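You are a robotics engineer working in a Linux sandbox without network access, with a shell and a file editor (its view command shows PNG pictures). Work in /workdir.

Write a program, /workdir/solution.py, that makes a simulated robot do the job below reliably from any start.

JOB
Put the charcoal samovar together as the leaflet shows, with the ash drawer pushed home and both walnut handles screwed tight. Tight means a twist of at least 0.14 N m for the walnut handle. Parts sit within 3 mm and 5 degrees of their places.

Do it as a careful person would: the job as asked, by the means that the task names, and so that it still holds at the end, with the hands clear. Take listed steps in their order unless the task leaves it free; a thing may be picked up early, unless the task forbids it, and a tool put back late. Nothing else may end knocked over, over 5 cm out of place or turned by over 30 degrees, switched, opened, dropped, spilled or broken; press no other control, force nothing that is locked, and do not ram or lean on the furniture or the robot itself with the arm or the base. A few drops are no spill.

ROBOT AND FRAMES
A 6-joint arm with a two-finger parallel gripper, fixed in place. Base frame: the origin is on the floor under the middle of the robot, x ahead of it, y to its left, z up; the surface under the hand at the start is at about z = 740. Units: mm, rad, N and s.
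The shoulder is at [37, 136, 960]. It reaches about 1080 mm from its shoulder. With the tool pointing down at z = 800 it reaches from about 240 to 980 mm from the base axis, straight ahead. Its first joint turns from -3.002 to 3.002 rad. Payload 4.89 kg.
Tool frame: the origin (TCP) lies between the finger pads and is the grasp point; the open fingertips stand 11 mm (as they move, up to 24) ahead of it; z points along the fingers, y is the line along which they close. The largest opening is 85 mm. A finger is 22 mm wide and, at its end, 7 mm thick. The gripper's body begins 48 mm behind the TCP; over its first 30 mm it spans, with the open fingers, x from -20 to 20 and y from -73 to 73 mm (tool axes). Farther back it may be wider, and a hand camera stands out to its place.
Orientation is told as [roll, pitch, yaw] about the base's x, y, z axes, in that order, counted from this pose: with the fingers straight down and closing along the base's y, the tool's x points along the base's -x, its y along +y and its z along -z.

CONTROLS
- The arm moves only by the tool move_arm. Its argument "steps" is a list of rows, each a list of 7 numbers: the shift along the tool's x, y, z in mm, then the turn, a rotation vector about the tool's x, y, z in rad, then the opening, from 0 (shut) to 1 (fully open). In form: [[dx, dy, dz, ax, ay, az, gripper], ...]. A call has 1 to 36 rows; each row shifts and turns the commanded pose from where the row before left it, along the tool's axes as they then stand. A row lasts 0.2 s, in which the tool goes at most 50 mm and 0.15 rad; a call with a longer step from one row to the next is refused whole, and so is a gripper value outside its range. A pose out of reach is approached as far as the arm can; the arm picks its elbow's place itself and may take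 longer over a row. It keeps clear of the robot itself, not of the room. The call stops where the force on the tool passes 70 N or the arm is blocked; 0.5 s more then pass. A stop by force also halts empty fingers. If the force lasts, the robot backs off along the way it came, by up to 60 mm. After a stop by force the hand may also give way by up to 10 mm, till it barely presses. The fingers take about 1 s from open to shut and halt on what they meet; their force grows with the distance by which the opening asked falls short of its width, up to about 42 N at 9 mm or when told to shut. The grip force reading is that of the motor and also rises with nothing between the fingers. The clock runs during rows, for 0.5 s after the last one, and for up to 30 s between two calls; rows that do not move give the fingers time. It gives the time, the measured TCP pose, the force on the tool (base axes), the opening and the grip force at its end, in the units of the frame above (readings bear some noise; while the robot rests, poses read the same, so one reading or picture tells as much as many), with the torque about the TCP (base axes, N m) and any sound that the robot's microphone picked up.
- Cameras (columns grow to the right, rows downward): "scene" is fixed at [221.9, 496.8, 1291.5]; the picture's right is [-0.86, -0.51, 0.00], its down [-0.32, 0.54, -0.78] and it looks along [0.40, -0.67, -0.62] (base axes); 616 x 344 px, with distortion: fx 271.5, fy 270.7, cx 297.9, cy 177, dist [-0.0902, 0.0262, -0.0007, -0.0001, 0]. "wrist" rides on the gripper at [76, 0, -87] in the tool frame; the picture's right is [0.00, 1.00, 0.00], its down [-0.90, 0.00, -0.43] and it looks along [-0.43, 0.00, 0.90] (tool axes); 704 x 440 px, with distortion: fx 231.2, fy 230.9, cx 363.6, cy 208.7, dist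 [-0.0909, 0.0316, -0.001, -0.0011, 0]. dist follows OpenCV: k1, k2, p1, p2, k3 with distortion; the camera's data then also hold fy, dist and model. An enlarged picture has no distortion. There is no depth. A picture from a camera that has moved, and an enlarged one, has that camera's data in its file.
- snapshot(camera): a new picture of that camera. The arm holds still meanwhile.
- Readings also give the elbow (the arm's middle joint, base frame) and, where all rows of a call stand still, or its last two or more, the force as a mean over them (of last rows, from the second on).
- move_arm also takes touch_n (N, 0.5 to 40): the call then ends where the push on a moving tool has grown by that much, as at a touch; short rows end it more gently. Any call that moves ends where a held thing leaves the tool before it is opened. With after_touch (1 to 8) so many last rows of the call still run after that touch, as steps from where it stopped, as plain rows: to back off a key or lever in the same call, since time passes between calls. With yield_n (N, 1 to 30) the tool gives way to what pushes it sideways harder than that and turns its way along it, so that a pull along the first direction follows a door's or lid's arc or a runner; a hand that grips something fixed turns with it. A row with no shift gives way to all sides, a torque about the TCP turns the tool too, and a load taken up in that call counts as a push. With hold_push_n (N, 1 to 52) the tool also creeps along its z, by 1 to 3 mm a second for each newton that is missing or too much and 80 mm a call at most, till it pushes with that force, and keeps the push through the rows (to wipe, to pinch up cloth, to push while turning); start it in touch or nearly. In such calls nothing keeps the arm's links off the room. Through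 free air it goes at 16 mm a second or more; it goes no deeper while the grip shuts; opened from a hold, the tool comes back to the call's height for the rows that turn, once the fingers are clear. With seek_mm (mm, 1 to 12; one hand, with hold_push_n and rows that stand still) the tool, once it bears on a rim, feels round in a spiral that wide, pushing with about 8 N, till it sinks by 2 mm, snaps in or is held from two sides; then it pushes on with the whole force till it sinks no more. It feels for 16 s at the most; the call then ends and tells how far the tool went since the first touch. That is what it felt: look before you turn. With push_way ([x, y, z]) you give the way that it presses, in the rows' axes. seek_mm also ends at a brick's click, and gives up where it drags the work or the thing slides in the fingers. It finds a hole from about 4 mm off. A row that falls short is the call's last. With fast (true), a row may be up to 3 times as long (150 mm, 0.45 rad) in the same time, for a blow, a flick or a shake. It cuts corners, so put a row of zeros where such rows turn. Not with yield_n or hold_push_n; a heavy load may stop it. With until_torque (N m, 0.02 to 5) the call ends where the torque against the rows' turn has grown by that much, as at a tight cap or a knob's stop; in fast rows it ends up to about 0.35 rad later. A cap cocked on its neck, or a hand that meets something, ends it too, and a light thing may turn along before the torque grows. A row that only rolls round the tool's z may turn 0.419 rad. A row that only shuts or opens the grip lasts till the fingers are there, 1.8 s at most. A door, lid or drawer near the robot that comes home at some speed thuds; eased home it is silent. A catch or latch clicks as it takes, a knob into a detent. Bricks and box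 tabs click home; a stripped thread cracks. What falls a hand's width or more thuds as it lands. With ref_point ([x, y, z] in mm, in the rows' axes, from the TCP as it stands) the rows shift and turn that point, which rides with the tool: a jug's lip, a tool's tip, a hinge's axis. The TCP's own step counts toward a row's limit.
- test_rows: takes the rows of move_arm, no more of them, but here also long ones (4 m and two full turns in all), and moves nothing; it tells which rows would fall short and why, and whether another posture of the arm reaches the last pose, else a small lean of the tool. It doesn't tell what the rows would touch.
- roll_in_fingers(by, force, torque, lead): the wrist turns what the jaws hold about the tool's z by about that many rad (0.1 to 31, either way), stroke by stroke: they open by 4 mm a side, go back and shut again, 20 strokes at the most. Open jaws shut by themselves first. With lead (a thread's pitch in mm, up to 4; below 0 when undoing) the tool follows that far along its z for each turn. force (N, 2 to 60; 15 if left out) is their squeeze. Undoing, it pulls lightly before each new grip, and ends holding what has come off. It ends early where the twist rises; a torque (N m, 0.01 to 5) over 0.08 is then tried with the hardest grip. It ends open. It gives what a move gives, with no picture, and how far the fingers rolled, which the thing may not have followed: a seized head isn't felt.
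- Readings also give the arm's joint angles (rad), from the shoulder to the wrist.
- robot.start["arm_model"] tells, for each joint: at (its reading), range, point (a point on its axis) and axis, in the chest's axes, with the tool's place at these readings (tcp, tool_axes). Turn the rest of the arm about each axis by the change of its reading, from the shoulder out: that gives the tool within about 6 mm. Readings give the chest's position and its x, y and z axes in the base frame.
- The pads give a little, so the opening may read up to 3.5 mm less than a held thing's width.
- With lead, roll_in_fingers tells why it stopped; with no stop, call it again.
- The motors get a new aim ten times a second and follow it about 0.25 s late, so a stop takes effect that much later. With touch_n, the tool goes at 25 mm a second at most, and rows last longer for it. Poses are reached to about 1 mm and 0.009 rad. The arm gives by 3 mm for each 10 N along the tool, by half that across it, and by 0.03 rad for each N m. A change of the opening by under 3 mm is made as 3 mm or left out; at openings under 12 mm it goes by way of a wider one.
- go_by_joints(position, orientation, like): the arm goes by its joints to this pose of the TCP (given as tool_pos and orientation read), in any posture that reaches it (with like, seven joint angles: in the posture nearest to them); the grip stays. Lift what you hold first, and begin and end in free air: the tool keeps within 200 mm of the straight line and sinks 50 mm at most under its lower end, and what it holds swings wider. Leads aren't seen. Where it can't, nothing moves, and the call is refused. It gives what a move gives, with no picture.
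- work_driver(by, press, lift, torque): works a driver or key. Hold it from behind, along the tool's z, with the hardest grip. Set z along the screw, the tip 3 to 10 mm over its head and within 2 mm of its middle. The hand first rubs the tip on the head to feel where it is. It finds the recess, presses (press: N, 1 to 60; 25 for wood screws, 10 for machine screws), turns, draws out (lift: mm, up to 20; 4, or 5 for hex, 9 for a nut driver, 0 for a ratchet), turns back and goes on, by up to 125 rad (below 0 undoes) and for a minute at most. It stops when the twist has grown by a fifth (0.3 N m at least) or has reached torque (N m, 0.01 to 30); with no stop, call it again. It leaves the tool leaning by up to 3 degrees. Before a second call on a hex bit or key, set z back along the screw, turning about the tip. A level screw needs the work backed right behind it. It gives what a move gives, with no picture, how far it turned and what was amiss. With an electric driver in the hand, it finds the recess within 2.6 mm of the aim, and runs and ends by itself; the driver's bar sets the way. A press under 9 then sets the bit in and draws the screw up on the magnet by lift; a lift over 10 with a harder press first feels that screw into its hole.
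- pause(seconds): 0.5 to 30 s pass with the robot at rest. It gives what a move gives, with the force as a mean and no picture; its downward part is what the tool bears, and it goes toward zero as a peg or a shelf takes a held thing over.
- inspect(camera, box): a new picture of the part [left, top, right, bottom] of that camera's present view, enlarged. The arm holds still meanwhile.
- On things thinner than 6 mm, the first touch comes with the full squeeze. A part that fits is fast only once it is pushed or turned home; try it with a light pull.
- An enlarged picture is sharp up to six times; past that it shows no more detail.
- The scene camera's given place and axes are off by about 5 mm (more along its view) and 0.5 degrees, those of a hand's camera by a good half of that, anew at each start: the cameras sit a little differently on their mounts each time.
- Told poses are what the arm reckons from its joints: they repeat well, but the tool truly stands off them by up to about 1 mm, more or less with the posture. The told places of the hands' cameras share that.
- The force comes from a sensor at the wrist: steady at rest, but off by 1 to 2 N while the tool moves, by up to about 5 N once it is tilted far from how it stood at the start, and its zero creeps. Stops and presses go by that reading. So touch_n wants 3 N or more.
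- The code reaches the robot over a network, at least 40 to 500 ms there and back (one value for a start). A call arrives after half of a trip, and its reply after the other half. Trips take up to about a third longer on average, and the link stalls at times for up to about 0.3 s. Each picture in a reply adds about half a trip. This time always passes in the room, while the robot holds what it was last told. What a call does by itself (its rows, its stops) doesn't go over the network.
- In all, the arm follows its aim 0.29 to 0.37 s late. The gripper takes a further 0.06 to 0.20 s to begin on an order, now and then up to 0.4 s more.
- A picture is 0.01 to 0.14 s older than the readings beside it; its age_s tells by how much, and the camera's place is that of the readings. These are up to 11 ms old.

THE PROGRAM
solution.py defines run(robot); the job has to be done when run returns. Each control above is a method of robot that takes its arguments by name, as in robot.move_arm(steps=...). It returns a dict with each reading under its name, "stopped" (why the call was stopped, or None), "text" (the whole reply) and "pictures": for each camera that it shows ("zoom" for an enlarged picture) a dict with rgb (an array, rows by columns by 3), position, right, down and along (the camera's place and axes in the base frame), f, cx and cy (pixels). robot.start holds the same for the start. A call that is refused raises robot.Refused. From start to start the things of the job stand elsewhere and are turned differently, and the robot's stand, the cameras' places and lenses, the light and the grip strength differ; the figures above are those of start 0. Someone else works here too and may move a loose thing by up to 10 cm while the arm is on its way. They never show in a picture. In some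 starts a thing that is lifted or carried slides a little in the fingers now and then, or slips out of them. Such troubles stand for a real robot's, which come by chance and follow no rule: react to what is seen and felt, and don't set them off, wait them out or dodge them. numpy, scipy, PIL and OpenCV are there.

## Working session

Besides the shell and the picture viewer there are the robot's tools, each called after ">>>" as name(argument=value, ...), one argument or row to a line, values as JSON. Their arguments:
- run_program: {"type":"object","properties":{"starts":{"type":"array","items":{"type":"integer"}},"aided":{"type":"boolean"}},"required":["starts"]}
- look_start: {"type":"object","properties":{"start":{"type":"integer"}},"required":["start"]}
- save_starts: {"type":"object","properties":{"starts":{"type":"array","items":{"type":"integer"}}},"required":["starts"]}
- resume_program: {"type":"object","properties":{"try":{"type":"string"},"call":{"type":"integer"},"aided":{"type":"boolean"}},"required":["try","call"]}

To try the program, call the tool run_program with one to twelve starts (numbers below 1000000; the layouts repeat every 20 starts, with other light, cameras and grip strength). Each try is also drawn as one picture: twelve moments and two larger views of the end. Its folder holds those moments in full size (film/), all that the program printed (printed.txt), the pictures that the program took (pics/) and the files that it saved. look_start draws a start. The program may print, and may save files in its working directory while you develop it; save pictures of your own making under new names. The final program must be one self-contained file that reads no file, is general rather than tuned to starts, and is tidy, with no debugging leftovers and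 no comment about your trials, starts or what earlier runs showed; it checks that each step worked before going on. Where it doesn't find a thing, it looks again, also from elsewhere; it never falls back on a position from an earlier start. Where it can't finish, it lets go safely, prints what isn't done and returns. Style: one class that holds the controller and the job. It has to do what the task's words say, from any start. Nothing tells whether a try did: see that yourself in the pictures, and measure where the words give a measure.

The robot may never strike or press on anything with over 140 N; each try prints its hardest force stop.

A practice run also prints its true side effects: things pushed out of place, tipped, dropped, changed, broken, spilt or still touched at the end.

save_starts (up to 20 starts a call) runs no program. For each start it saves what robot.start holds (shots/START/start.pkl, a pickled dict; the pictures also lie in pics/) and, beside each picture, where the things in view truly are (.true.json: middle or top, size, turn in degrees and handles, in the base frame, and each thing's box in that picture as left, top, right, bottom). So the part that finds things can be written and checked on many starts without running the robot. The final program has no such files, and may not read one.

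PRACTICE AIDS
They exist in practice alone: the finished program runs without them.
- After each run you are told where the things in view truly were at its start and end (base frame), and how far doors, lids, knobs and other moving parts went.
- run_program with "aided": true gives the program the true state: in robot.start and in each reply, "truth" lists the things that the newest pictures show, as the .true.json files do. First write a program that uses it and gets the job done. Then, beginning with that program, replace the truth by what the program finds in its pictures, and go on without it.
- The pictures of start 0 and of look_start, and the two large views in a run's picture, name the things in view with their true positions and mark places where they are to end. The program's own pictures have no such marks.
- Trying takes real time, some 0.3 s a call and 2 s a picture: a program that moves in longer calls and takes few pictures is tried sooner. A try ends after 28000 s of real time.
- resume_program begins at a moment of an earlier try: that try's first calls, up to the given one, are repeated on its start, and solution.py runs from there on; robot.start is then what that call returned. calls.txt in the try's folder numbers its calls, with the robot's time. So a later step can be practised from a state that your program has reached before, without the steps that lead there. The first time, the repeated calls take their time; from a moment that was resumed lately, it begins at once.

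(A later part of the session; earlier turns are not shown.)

View /workdir/m.png

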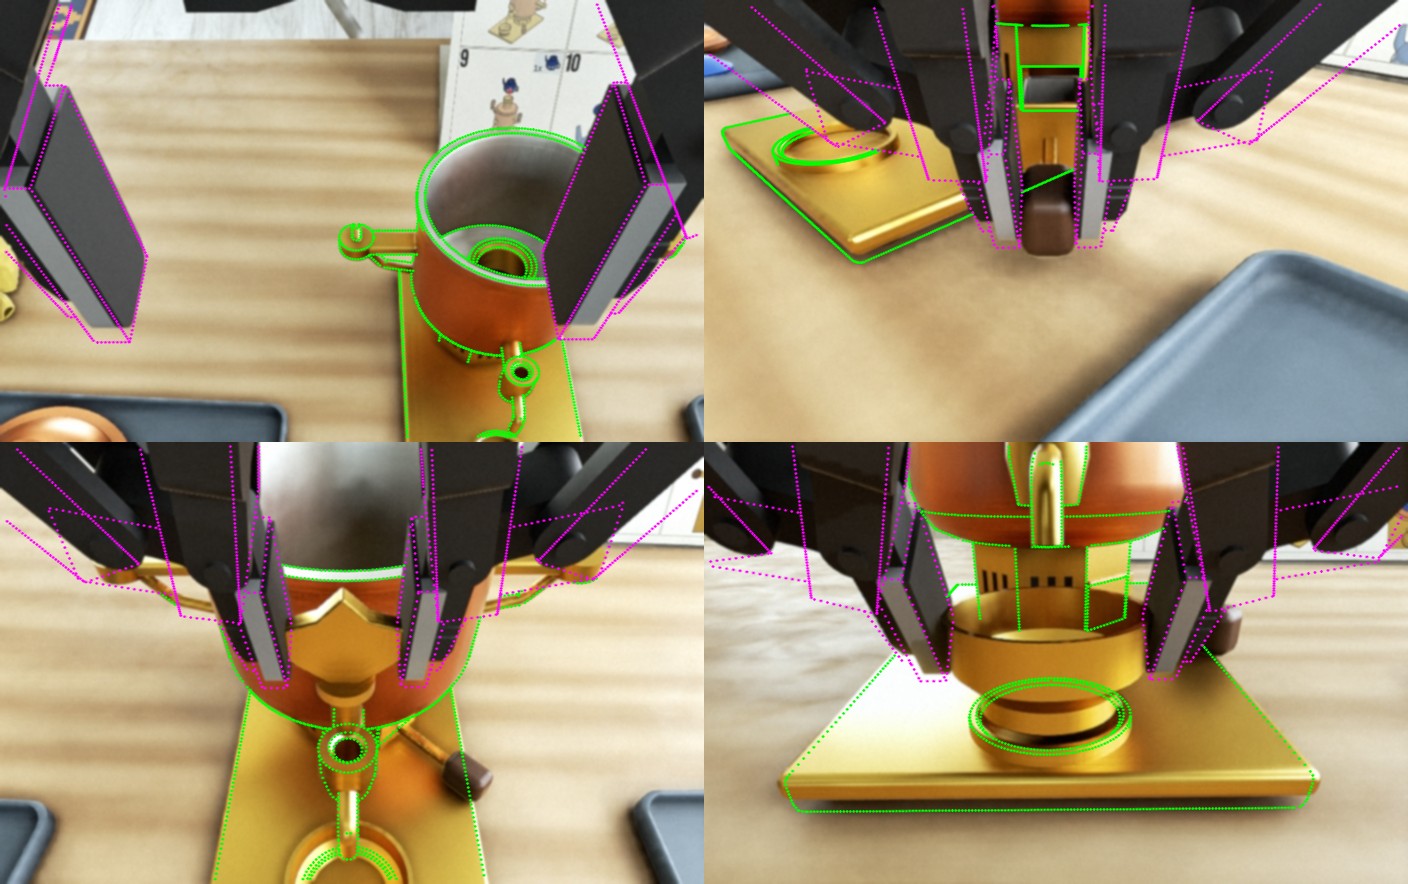

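```bash
cd /workdir; ls; cat src/a_geo.py
```

```text
__pycache__
ba.py
dev.py
dims.py
f1.py
fitdims.py
geo.py
lib.py
m.png
m2.png
m_scene0.png
m_scene1.png
m_wrist0.png
m_wrist1.png
meas.py
mech.py
mont.py
parts.json
pics
runs
sam.json
sam0.json
shots
solution.py
src
start0
t1.py
tab.py
tab.txt
"""Puts the charcoal samovar together in the order of its leaflet.

Every thing is known by its shape. Shapes are matched to the edges and colours in the hand
camera's pictures, which gives their places on the table and in the fingers. Grips and ways are
chosen so that the hand stays clear of all that was seen. Lengths are in mm, angles in rad, and
a pose is a 4 x 4 matrix.
"""
from functools import lru_cache
from itertools import product
from types import SimpleNamespace

import cv2
import numpy as np
from numpy.linalg import inv, norm
from scipy.spatial import cKDTree
from scipy.spatial.transform import Rotation

PI = np.pi
UP = np.array([0.0, 0.0, 1.0])
TABLE_HEIGHT = 740.0


# ---------------------------------------------------------------------------------------------
# Poses
# ---------------------------------------------------------------------------------------------

def pose(xyz=(0, 0, 0), turn=(0, 0, 0)):
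    """A pose from a position and a rotation vector."""
    T = np.eye(4)
    T[:3, :3] = cv2.Rodrigues(np.array(turn, float))[0]
    T[:3, 3] = xyz
    return T


def spin(angle):
    return pose(turn=(0, 0, angle))


def pointing(yaw, lean=0.0):
    """The tool pointing down; a lean below zero tips it over to its camera's side."""
    return spin(yaw) @ pose(turn=(0, PI + lean, 0))


def apply(T, points):
    return np.asarray(points, float) @ T[:3, :3].T + T[:3, 3]


def about(point, T):
    """The motion T, taken about a point."""
    return pose(point) @ T @ pose(-np.asarray(point, float))


def turn_of(T):
    return Rotation.from_matrix(T[:3, :3]).as_rotvec()


def angle_between(a, b):
    return float(np.arctan2(norm(np.cross(a, b)), np.dot(a, b)))


def tilt_of(T):
    return angle_between(T[:3, 2], UP)


def swing(a, b, share=1.0):
    """The shortest turn from direction a to direction b, or a share of it."""
    axis = np.cross(a, b)
    if norm(axis) < 1e-9:
        axis = np.cross(a, (0.6, 0.8, 0.0))
    return pose(turn=axis / norm(axis) * angle_between(a, b) * share)


def wrap(angle):
    return (angle + PI) % (2 * PI) - PI


# ---------------------------------------------------------------------------------------------
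# Shapes: a solid is a stack of rings of points, a shape is a list of (material, solid)
# ---------------------------------------------------------------------------------------------

def lathe(profile, at=(0, 0, 0), sides=40, phase=0.0):
    """A turned solid from (radius, height) pairs, up the outside and down the inside."""
    a = (np.arange(sides) + phase) * 2 * PI / sides
    return np.array([np.c_[r * np.cos(a), r * np.sin(a), np.full(sides, z)]
                     for r, z in profile]) + at


def prism(corners, low, high):
    corners = np.array(corners, float)
    middle = np.tile(corners.mean(0), (len(corners), 1))
    return np.array([np.c_[ring, np.full(len(ring), z)] for ring, z in
                     ((middle, low), (corners, low), (corners, high), (middle, high))])


def box(x0, x1, y0, y1, z0, z1):
    return prism([(x0, y0), (x1, y0), (x1, y1), (x0, y1)], z0, z1)


def slab(x0, x1, y0, y1, radius, profile):
    """A solid on a rounded rectangle, from (inset, height) pairs; both ends are closed."""
    middle = np.array([x0 + x1, y0 + y1]) / 2
    half = np.array([x1 - x0, y1 - y0]) / 2
    a = (np.arange(4)[:, None] + np.arange(4) / 3).ravel() * PI / 2
    corner = np.repeat([(1, 1), (-1, 1), (-1, -1), (1, -1)], 4, axis=0)
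    rings = []
    for inset, z in profile:
        r = max(radius - inset, 0.05)
        ring = middle + corner * (half - inset - r) + r * np.c_[np.cos(a), np.sin(a)]
        rings.append(np.c_[ring, np.full(16, z)])
    ends = [np.tile([*middle, profile[k][1]], (16, 1)) for k in (0, -1)]
    return np.array([ends[0], *rings, ends[1]])


def rounded(x0, x1, y0, y1, z0, z1, radius):
    a = np.arange(4) * PI / 6
    rise = list(zip(radius * (1 - np.sin(a)), radius * (1 - np.cos(a))))
    return slab(x0, x1, y0, y1, radius + 0.1, [(inset, z0 + h) for inset, h in rise]
                + [(inset, z1 - h) for inset, h in rise[::-1]])


def tube(path, radii, heading=0.0):
    """A bent rod along (distance, height) pairs, in the upright plane at that heading."""
    path = np.array([(x, 0, z) for x, z in path], float)
    legs = np.diff(path, axis=0)
    legs /= norm(legs, axis=1)[:, None]
    ways = np.r_[legs[:1], legs[:-1] + legs[1:], legs[-1:]]
    a = np.arange(12) * PI / 6
    rings = [c + r * (np.outer(np.cos(a), np.cross((0, 1, 0), way / norm(way)))
                      + np.outer(np.sin(a), (0, 1, 0)))
             for c, way, r in zip(path, ways, np.broadcast_to(radii, len(path)))]
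    return apply(spin(heading), [np.tile(path[0], (12, 1)), *rings, np.tile(path[-1], (12, 1))])


def handle_arm(side):
    return [('brass', lathe([(0, 109), (12, 109), (12, 118), (3, 118), (3, 127), (2, 128.3),
                             (0, 128.3)], (0, side * 108, 0), 24)),
            ('brass', rounded(-8.5, 8.5, *sorted((side * 64.5, side * 101)), 109, 116, 1.2)),
            ('brass', tube([(65, 87), (88, 91), (102, 109)], 3, side * PI / 2))]


SHAPES = {
    'samovar': [
        ('brass', rounded(-154.5, 70.5, -68, 68, 0, 12, 3)),
        ('brass', lathe([(41.1, 12), (41.1, 54)], sides=8, phase=0.5)),
        ('copper', lathe([(0, 50), (38, 50), (47.5, 51.5), (58, 56.2), (63.5, 64), (66, 72),
                          (66, 138.5), (68.8, 146), (68.9, 149.6)], sides=56)),
        ('steel', lathe([(68.9, 148), (68.9, 150), (63.6, 150), (63.6, 64), (0, 64)], sides=56)),
        ('brass', lathe([(25, 64), (25, 90), (21.5, 90), (18.6, 87), (18.6, 64)])),
        ('brass', lathe([(24, 11), (24, 16), (22, 16), (21, 14.8), (21, 11)], (-126, 0, 0))),
        ('brass', lathe([(0, 70), (9, 70), (11, 82), (11, 97.2), (7, 97.2), (5.4, 95.4),
                         (5.4, 75), (0, 75)], (-96, 0, 0), 24)),
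        ('brass', tube([(64.5, 81.5), (88, 81.5)], 6.5, PI)),
        ('brass', tube([(104, 81), (114, 80), (120, 77.5), (122.2, 72), (122.2, 62)], 3.7, PI)),
        ('iron', apply(spin(PI / 4), box(-38.2, -10, -14.6, 14.6, 12.05, 33))),
        *handle_arm(1), *handle_arm(-1)],
    'tray': [
        ('slate', slab(-125, 125, -130, 130, 14, [(1, 0), (0, 2), (0, 11), (1, 13.2), (3, 14),
                                                  (5, 13.2), (6.5, 9), (8, 5.5), (11, 4)]))],
    'key holder': [('slate', lathe([(0, 0), (11, 0), (8.7, 20), (0, 20)], sides=20))],
    'ash drawer': [
        ('iron', slab(3, 61, -13.2, 13.2, 2, [(0, 0), (0, 19), (2.2, 19), (2.2, 2)])),
        ('brass', box(0, 3, -16.4, 16.4, 0, 23.6)),
        ('brass', box(-38, 0, -2.5, 2.5, 7.4, 12.6)),
        ('walnut', rounded(-62, -36.5, -8, 8, 1.5, 18.5, 3.5))],
    'drip bowl': [
        ('brass', lathe([(0, 0), (20, 0), (20, 6.3), (28, 14.2), (28, 27.7), (25.9, 27.7),
                         (25.9, 14), (18, 7), (0, 7)]))],
    'tap key': [
        ('brass', prism([(-5, 26), (5, 26), (15.9, 35), (15.9, 45.3), (7, 48.4), (0, 55.3),
                         (-7, 48.4), (-15.9, 45.3), (-15.9, 35)], -2.8, 2.8)[..., [2, 0, 1]]),
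        ('brass', lathe([(0, 0), (4, 0), (5, 2), (5, 22), (9, 22), (9, 26), (0, 26)], sides=20))],
    'walnut handle': [
        ('walnut', lathe([(0, 9), (3, 9), (3, 0), (10.9, 0), (10.9, 4.7), (8.8, 9.1), (13, 16),
                          (13.5, 34.2), (11, 42.3), (0, 44)], sides=28))],
    'fire pipe': [
        ('iron', lathe([(14.3, 0), (17.9, 0), (17.9, 135), (14.3, 135), (14.3, 0)], sides=32))],
    'tank lid': [
        ('copper', lathe([(18.8, 0), (62, 0), (62, 5.8), (69, 5.8), (69, 8.7), (59.3, 8.7),
                          (58.7, 9.4), (45.3, 17.5), (26, 21.9), (26, 42), (18.8, 42),
                          (18.8, 0)], sides=56))],
    'pierced crown': [
        ('brass', lathe([(18.9, 0), (24.5, 0), (24.5, 13.7), (30.1, 19.5), (30.1, 34), (27, 34),
                         (27, 21), (18.9, 13.8), (18.9, 0)]))],
    'teapot': [
        ('enamel', lathe([(0, 0), (24, 0), (24, 6.2), (36.5, 16.2), (40.2, 22), (41.2, 28),
                          (36.9, 43), (25.8, 54), (25.8, 68), (21.8, 68), (21.8, 53), (0, 53)])),
        ('enamel', tube([(36, 27.6), (52.7, 33), (59.8, 58.3)], (8.5, 6.4, 4), PI / 2)),
        ('iron', tube([(28, 45.5), (53, 49.9), (59, 47.5), (61.3, 42), (61, 28), (58.8, 23.5),
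                       (54, 22), (36, 19.7)], 3.9, -PI / 2))],
    'teapot lid': [
        ('enamel', lathe([(0, 0), (20.4, 0), (20.4, 5.5), (26, 5.5), (26, 7.8), (16.3, 13.2),
                          (0, 16.5)])),
        ('iron', lathe([(0, 14), (6, 15), (7.5, 16.5), (7.9, 18), (7.9, 27), (7.4, 28.7),
                        (6, 29.7), (0, 30)], sides=20))],
}


def mesh(shape):
    """Faces, edges and a cloud of surface points of a shape."""
    faces, edges, sides, paint = [], [], [], []
    for material, rings in shape:
        turned = np.roll(rings, -1, 1)
        count = (len(rings) - 1, rings.shape[1])
        ids = len(paint) + np.arange(np.prod(count)).reshape(count)
        faces.append(np.stack([rings[:-1], turned[:-1], turned[1:], rings[1:]], 2))
        edges += [np.stack([rings[1:-1], turned[1:-1]], 2), np.stack([rings[:-1], rings[1:]], 2)]
        sides += [np.stack([ids[:-1], ids[1:]], 2), np.stack([np.roll(ids, 1, 1), ids], 2)]
        paint += [material] * ids.size
    faces = np.concatenate([f.reshape(-1, 4, 3) for f in faces])
    edges = np.concatenate([e.reshape(-1, 2, 3) for e in edges])
    sides = np.concatenate([s.reshape(-1, 2) for s in sides])
    normals = np.cross(faces[:, 2] - faces[:, 0], faces[:, 3] - faces[:, 1])
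    area = norm(normals, axis=1) / 2
    normals /= 2 * area[:, None] + 1e-9
    corners = np.unique(faces.reshape(-1, 3).round(2), axis=0)
    middle = (corners.min(0) + corners.max(0)) / 2
    draw = np.random.default_rng(0)
    on = draw.choice(len(faces), int(area.sum() / 8), p=area / area.sum())
    s, t = draw.random((2, len(on), 1))
    q = faces[on]
    cloud = (1 - s) * ((1 - t) * q[:, 0] + t * q[:, 1]) + s * ((1 - t) * q[:, 3] + t * q[:, 2])
    return SimpleNamespace(
        faces=faces, normals=normals, edges=edges, sides=sides, corners=corners, middle=middle,
        crease=np.sum(normals[sides[:, 0]] * normals[sides[:, 1]], 1) < 0.79,
        radius=norm(corners - middle, axis=1).max(), cloud=cloud, cloud_normals=normals[on],
        cloud_paint=np.array(paint)[on])


@lru_cache(maxsize=None)
def model_of(kind):
    return mesh(SHAPES[kind])


# ---------------------------------------------------------------------------------------------
# The hand's own shape, in the tool frame
# ---------------------------------------------------------------------------------------------

def tip_reach(gap):
    """How far the fingertips stand ahead of the TCP; they swing on 57 mm links."""
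    return 11 + 0.93 * (np.sqrt(57.1 ** 2 - (gap / 2 - 4.9) ** 2) - 43)


@lru_cache(maxsize=None)
def hand_of(gap):
    """The hand at an opening as boxes (pose, half sizes), with their mesh."""
    def link(a, b, half_x, half_thick):
        (y0, z0), (y1, z1) = a, b
        T = pose((0, (y0 + y1) / 2, (z0 + z1) / 2), (np.arctan2(y0 - y1, z1 - z0), 0, 0))
        return T, (half_x, half_thick, np.hypot(y1 - y0, z1 - z0) / 2)

    y, tip = gap / 2, tip_reach(gap)
    swung = np.arcsin(37.6 / 57.1) - np.arcsin((y - 4.9) / 57.1)
    knuckle = (30.6 + 31.7 * np.cos(swung - 0.12), -83.5 + 31.7 * np.sin(swung - 0.12))
    finger = [link((y + 3.5, tip - 38), (y + 3.5, tip), 11, 3.5),
              link((y + 10, tip - 42), (y + 6, tip - 6), 9, 4),
              link((y + 3, tip - 45), (y + 31, tip - 52), 13.5, 8),
              link((12.7, -77), (y + 8.5, tip - 40), 19.5, 5.5),
              link(knuckle, (y + 26, tip - 46), 13.5, 6.5),
              link((30.6, -83.5), (knuckle[0] + 5, knuckle[1]), 12, 8)]
    boxes = finger + [(spin(PI) @ T, half) for T, half in finger]
    boxes += [(pose((0, 0, -78)), (20, 30, 16)), (pose((-49, 0, -101)), (14, 18, 18))]
    boxes += [(pose((0, 0, -160), (0, 0, k * PI / 4)), (39, 17, 82)) for k in range(4)]
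    seen = len(boxes)
    boxes += [(pose((80, 0, -95), (0, -0.445, 0)), (16, 16, 16)),
              (pose((54, 0, -106)), (20, 8, 12))]
    shape = [('iron', apply(T, box(-x, x, -w, w, -z, z))) for T, (x, w, z) in boxes]
    return SimpleNamespace(into_boxes=np.array([inv(T) for T, _ in boxes]),
                           halves=np.array([half for _, half in boxes], float),
                           whole=mesh(shape), in_view=mesh(shape[:seen]))
```

```bash
cd /workdir; cat src/b_vis.py; cat dev.py; cat t1.py; cat mont.py
```

```text
# ---------------------------------------------------------------------------------------------
# Seeing shapes in pictures
# ---------------------------------------------------------------------------------------------

MATERIALS = {}


def make_view(picture, camera, screens=()):
    """A picture with its camera's pose and with the (model, pose) pairs that may hide things."""
    image = cv2.GaussianBlur(picture['rgb'].astype(np.float32), (0, 0), 0.8)
    return SimpleNamespace(image=image, camera=camera, focal=picture['f'], screens=list(screens),
                           centre=np.array([picture['cx'], picture['cy']]),
                           size=np.array(image.shape[1::-1]), edges=edge_maps(image))


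def edge_maps(image):
    """How clear an edge runs through each pixel, for eight directions."""
    gx, gy = (cv2.Sobel(image, cv2.CV_32F, *d) / 4 for d in ((1, 0), (0, 1)))
    xx, xy, yy = (np.sum(a * b, 2) for a, b in ((gx, gx), (gx, gy), (gy, gy)))
    total = xx + yy + 1e-3
    strength = total / (total + 14 ** 2)
    maps = []
    for a in np.arange(8) * PI / 8:
        c, s = float(np.cos(a)), float(np.sin(a))
        maps.append(strength * ((c * c * xx + 2 * c * s * xy + s * s * yy) / total) ** 4)
    return np.array(maps)


def pixels(view, points):
    """Pixels of points that are given in the camera's axes."""
    return points[..., :2] / np.maximum(points[..., 2:], 1) * view.focal + view.centre


def on_level(view, pixel, height):
    """Where a pixel's ray meets a level plane."""
    ray = view.camera[:3, :3] @ np.r_[(pixel - view.centre) / view.focal, 1]
    return view.camera[:3, 3] + ray * (height - view.camera[2, 3]) / ray[2]


def scale_at(view, point):
    """Pixels for a mm at that point."""
    return view.focal / max(apply(inv(view.camera), point)[2], 1)


def in_frame(view, uv):
    return (uv > 4).all(-1) & (uv < view.size - 5).all(-1)


def facing(model, T):
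    """Which faces the camera sees from the front; T leads from the model to the camera."""
    return np.sum(model.normals * (inv(T)[:3, 3] - model.faces[:, 0]), 1) > 0


def triangles(model, T):
    faces = model.faces[facing(model, T)]
    return apply(T, np.concatenate([faces[:, [0, 1, 2]], faces[:, [0, 2, 3]]]))


def screen_triangles(view, but=None):
    """The triangles of all that may stand before a thing, in the camera's axes."""
    found = [triangles(model, inv(view.camera) @ T) for model, T in view.screens if T is not but]
    return np.concatenate(found + [np.zeros((0, 3, 3))])


def hidden(points, tris):
    """Which points lie behind a triangle, all in the camera's axes."""
    if not len(points):
        return np.zeros(0, bool)
    flat = tris[..., :2] / np.maximum(tris[..., 2:], 1)
    rays = points[:, :2] / points[:, 2:]
    tris = tris[(flat.max(1) > rays.min(0)).all(1) & (flat.min(1) < rays.max(0)).all(1)
                & (tris[..., 2].min(1) < points[:, 2].max())]
    shares = inv(tris[np.abs(np.linalg.det(tris)) > 1e-2]).astype(np.float32)
    nearer = (points * (1 - 1 / norm(points, axis=1))[:, None]).astype(np.float32)
    a, b, c = (nearer @ shares[:, :, k].T for k in range(3))
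    return ((np.minimum(np.minimum(a, b), c) > 0) & (a + b + c > 1)).any(1)


def outline(view, model, T, screens, count=400):
    """Points on the edges that the picture should show; T leads from the model to the camera.

    Gives the points in the model's axes, their pixels, the edges' normals in the picture, and
    how many pixels of edge each point stands for."""
    front = facing(model, T)[model.sides]
    edges = model.edges[(front[:, 0] != front[:, 1]) | (model.crease & front.any(1))]
    ends = apply(T, edges)
    uv = pixels(view, ends)
    keep = (ends[..., 2] > 20).all(1) & (uv.max(1) > 0).all(1) & (uv.min(1) < view.size).all(1)
    edges, way = edges[keep], uv[keep, 1] - uv[keep, 0]
    length = norm(way, axis=1)
    run = np.cumsum(length)
    spacing = max(length.sum() / count, 1.5)
    along = np.arange(spacing / 2, length.sum(), spacing)
    k = np.searchsorted(run, along).clip(0, len(run) - 1)
    points = edges[k, 1] + (edges[k, 0] - edges[k, 1]) * ((run[k] - along) / length[k])[:, None]
    seen = apply(T, points)
    keep = in_frame(view, pixels(view, seen))
    keep[keep] = ~hidden(seen[keep], np.concatenate([triangles(model, T), screens]))
    k = k[keep]
    normals = np.c_[-way[k, 1], way[k, 0]] / length[k, None]
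    return points[keep], pixels(view, seen[keep]), normals, spacing


def direction_of(normals):
    return np.round(np.arctan2(normals[:, 1], normals[:, 0]) / (PI / 8)).astype(int) % 8


def shifted_mean(maps, layers, uv, reach):
    """The mean of the maps over the given pixels, for each shift of them up to reach."""
    total = np.zeros((2 * reach + 1, 2 * reach + 1), np.float32)
    height, width = maps.shape[1:]
    for layer, (u, v) in zip(layers, np.round(uv).astype(int) - reach):
        patch = maps[layer, max(v, 0):v + len(total), max(u, 0):u + len(total)]
        top, left = max(-v, 0), max(-u, 0)
        total[top:top + patch.shape[0], left:left + patch.shape[1]] += patch
    return total / max(len(uv), 1)


def nearest_edges(view, uv, normals, reach):
    """How far along its normal each point finds an edge, and how clear that edge is."""
    steps = np.arange(-np.ceil(reach) - 2, np.ceil(reach) + 2.1, 0.5)
    line = uv[:, None] + steps[:, None] * normals[:, None]
    profile = 0
    for side in (-1.5, 0, 1.5):
        grid = (line + side * normals[:, None, ::-1] * (1, -1)).astype(np.float32)
        profile = profile + cv2.remap(view.image, grid[..., 0], grid[..., 1], cv2.INTER_LINEAR,
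                                      borderMode=cv2.BORDER_REPLICATE) / 3
    slope, steps = norm(profile[:, 4:] - profile[:, :-4], axis=2), steps[2:-2]
    before, here, after = slope[:, :-2], slope[:, 1:-1], slope[:, 2:]
    merit = ((here >= before) & (here > after)) * here / (here + 25)
    merit *= np.exp(-(steps[1:-1] / reach) ** 2)
    best = np.arange(len(uv)), merit.argmax(1)
    a, b, c = before[best], here[best], after[best]
    offset = steps[best[1] + 1] + 0.25 * np.clip((a - c) / np.minimum(a - 2 * b + c, -1e-6), -2, 2)
    return offset, (merit[best] > 0) * b * b / (b * b + 12 ** 2)


def adjust(sights, placing, spreads, reaches, count=400):
    """Fit parameters so that the models' edges lie on the pictures' edges.

    sights are (view, model, screens); placing(parameters) gives for each sight the pose of the
    model in the camera's axes. spreads tell how far each parameter may stray from zero. A round
    with a reach over 2.5 mm first slides each outline as a whole to where it fits best."""
    spreads = np.array(spreads, float)
    x = np.zeros(len(spreads))
    for reach in reaches:
        pairs = []
        for (view, model, screens), T in zip(sights, placing(x * spreads)):
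            points, uv, normals, spacing = outline(view, model, T, screens, count)
            if len(points) < 8:
                pairs.append(None)
                continue
            scale = view.focal / apply(T, points)[:, 2].mean()
            span = max(reach * scale, 1.6)
            if reach > 2.5:
                fits = shifted_mean(view.edges, direction_of(normals), uv, int(span))
                uv = uv + np.array(np.unravel_index(fits.argmax(), fits.shape))[::-1] - int(span)
                span = max(1.5 * scale, 2)
            offset, clear = nearest_edges(view, uv, normals, span)
            weight = np.sqrt(clear / (1 + (3 * offset / span) ** 2) * min(spacing / 12, 1))
            pairs.append((points, uv + offset[:, None] * normals, normals * weight[:, None]))

        def misfit(x):
            return np.concatenate([x] + [
                np.sum((pixels(sight[0], apply(T, pair[0])) - pair[1]) * pair[2], 1)
                for sight, T, pair in zip(sights, placing(x * spreads), pairs) if pair])

        now = misfit(x)
        slopes = np.array([misfit(x + 1e-3 * step) - now for step in np.eye(len(x))]).T / 1e-3
        x = x - np.linalg.lstsq(slopes, now, rcond=None)[0]
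    return x * spreads
import pickle,json,glob,sys,os
sys.path.insert(0,'/workdir')
from PIL import Image
exec(''.join(open(f).read() for f in sorted(glob.glob('/workdir/src/*.py'))))
def cam_of(p):
    C=np.eye(4); u,_,vt=np.linalg.svd(np.c_[p['right'],p['down'],p['along']]); C[:3,:3]=u@vt; C[:3,3]=p['position']; return C
def tool_of(pos,o):
    T=np.eye(4); T[:3,:3]=Rotation.from_euler('xyz',o).as_matrix(); T=T@pointing(0); T[:3,3]=pos; return T
def draw(view,items,im=None,count=900):
    im=np.ascontiguousarray(view.image.clip(0,255).astype(np.uint8)) if im is None else im
    for k,(m,T) in enumerate(items):
        _,uv,_,_=outline(view,m,inv(view.camera)@T,screen_triangles(view,T),count)
        for u in uv: cv2.circle(im,(int(u[0]*16),int(u[1]*16)),12,[(0,255,0),(255,0,255),(0,255,255),(255,255,0)][k%4],-1,cv2.LINE_AA,4)
    return im
def sheet(ims,cols,out='/workdir/m.png',sc=1,rot=True):
    ims=[i[::-1,::-1] if rot else i for i in ims]
    h=max(i.shape[0] for i in ims); w=max(i.shape[1] for i in ims)
    ims=[np.pad(i,((0,h-i.shape[0]),(0,w-i.shape[1]),(0,0))) for i in ims]; ims+=[ims[0]*0]*(-len(ims)%cols)
    I=Image.fromarray(np.vstack([np.hstack(ims[i:i+cols]) for i in range(0,len(ims),cols)])); I.resize((int(I.width*sc),int(I.height*sc)),Image.LANCZOS).save(out)
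from dev import *
for s in range(0,20,4):
    d=pickle.load(open(f'shots/{s}/start.pkl','rb')); M=inv(tool_of(d['tool_pos'],d['orientation']))@cam_of(d['pictures']['wrist']); print(M[:3,3].round(2),turn_of(M).round(4),d['pictures']['wrist']['f'])
H=pose([-2.16,.6,2.97],[-.0033,-.0018,.0057]); ims=[]
A=pose([793.4,-119.6,740])
for n in ['fing','drawer_at','key_at','bowl_over']:
    p=pickle.load(open(f'runs/010_start3/{n}.pkl','rb')); T=tool_of(*p['tool'][:2]); h=hand_of(round(p['tool'][2])).in_view
    v=make_view(p,cam_of(p)@H,[(h,T)]); ims.append(draw(v,[(model_of('samovar'),A),(h,T)],count=2000))
sheet(ims,2)
import sys
from PIL import Image
# mont.py out cols [r] files
out=sys.argv[1]; cols=int(sys.argv[2]); fs=sys.argv[3:]
rot=False; sc=1
while fs[0] in('r',) or fs[0].startswith('x='):
    if fs[0]=='r': rot=True
    else: sc=float(fs[0][2:])
    fs=fs[1:]
ims=[Image.open(f).convert('RGB') for f in fs]
if rot: ims=[i.rotate(180) for i in ims]
if sc!=1: ims=[i.resize((int(i.width*sc),int(i.height*sc)),Image.LANCZOS) for i in ims]
w=max(i.width for i in ims);h=max(i.height for i in ims)
rows=(len(ims)+cols-1)//cols
M=Image.new('RGB',(w*cols,h*rows))
for k,i in enumerate(ims): M.paste(i,((k%cols)*w,(k//cols)*h))
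M.save(out)
```

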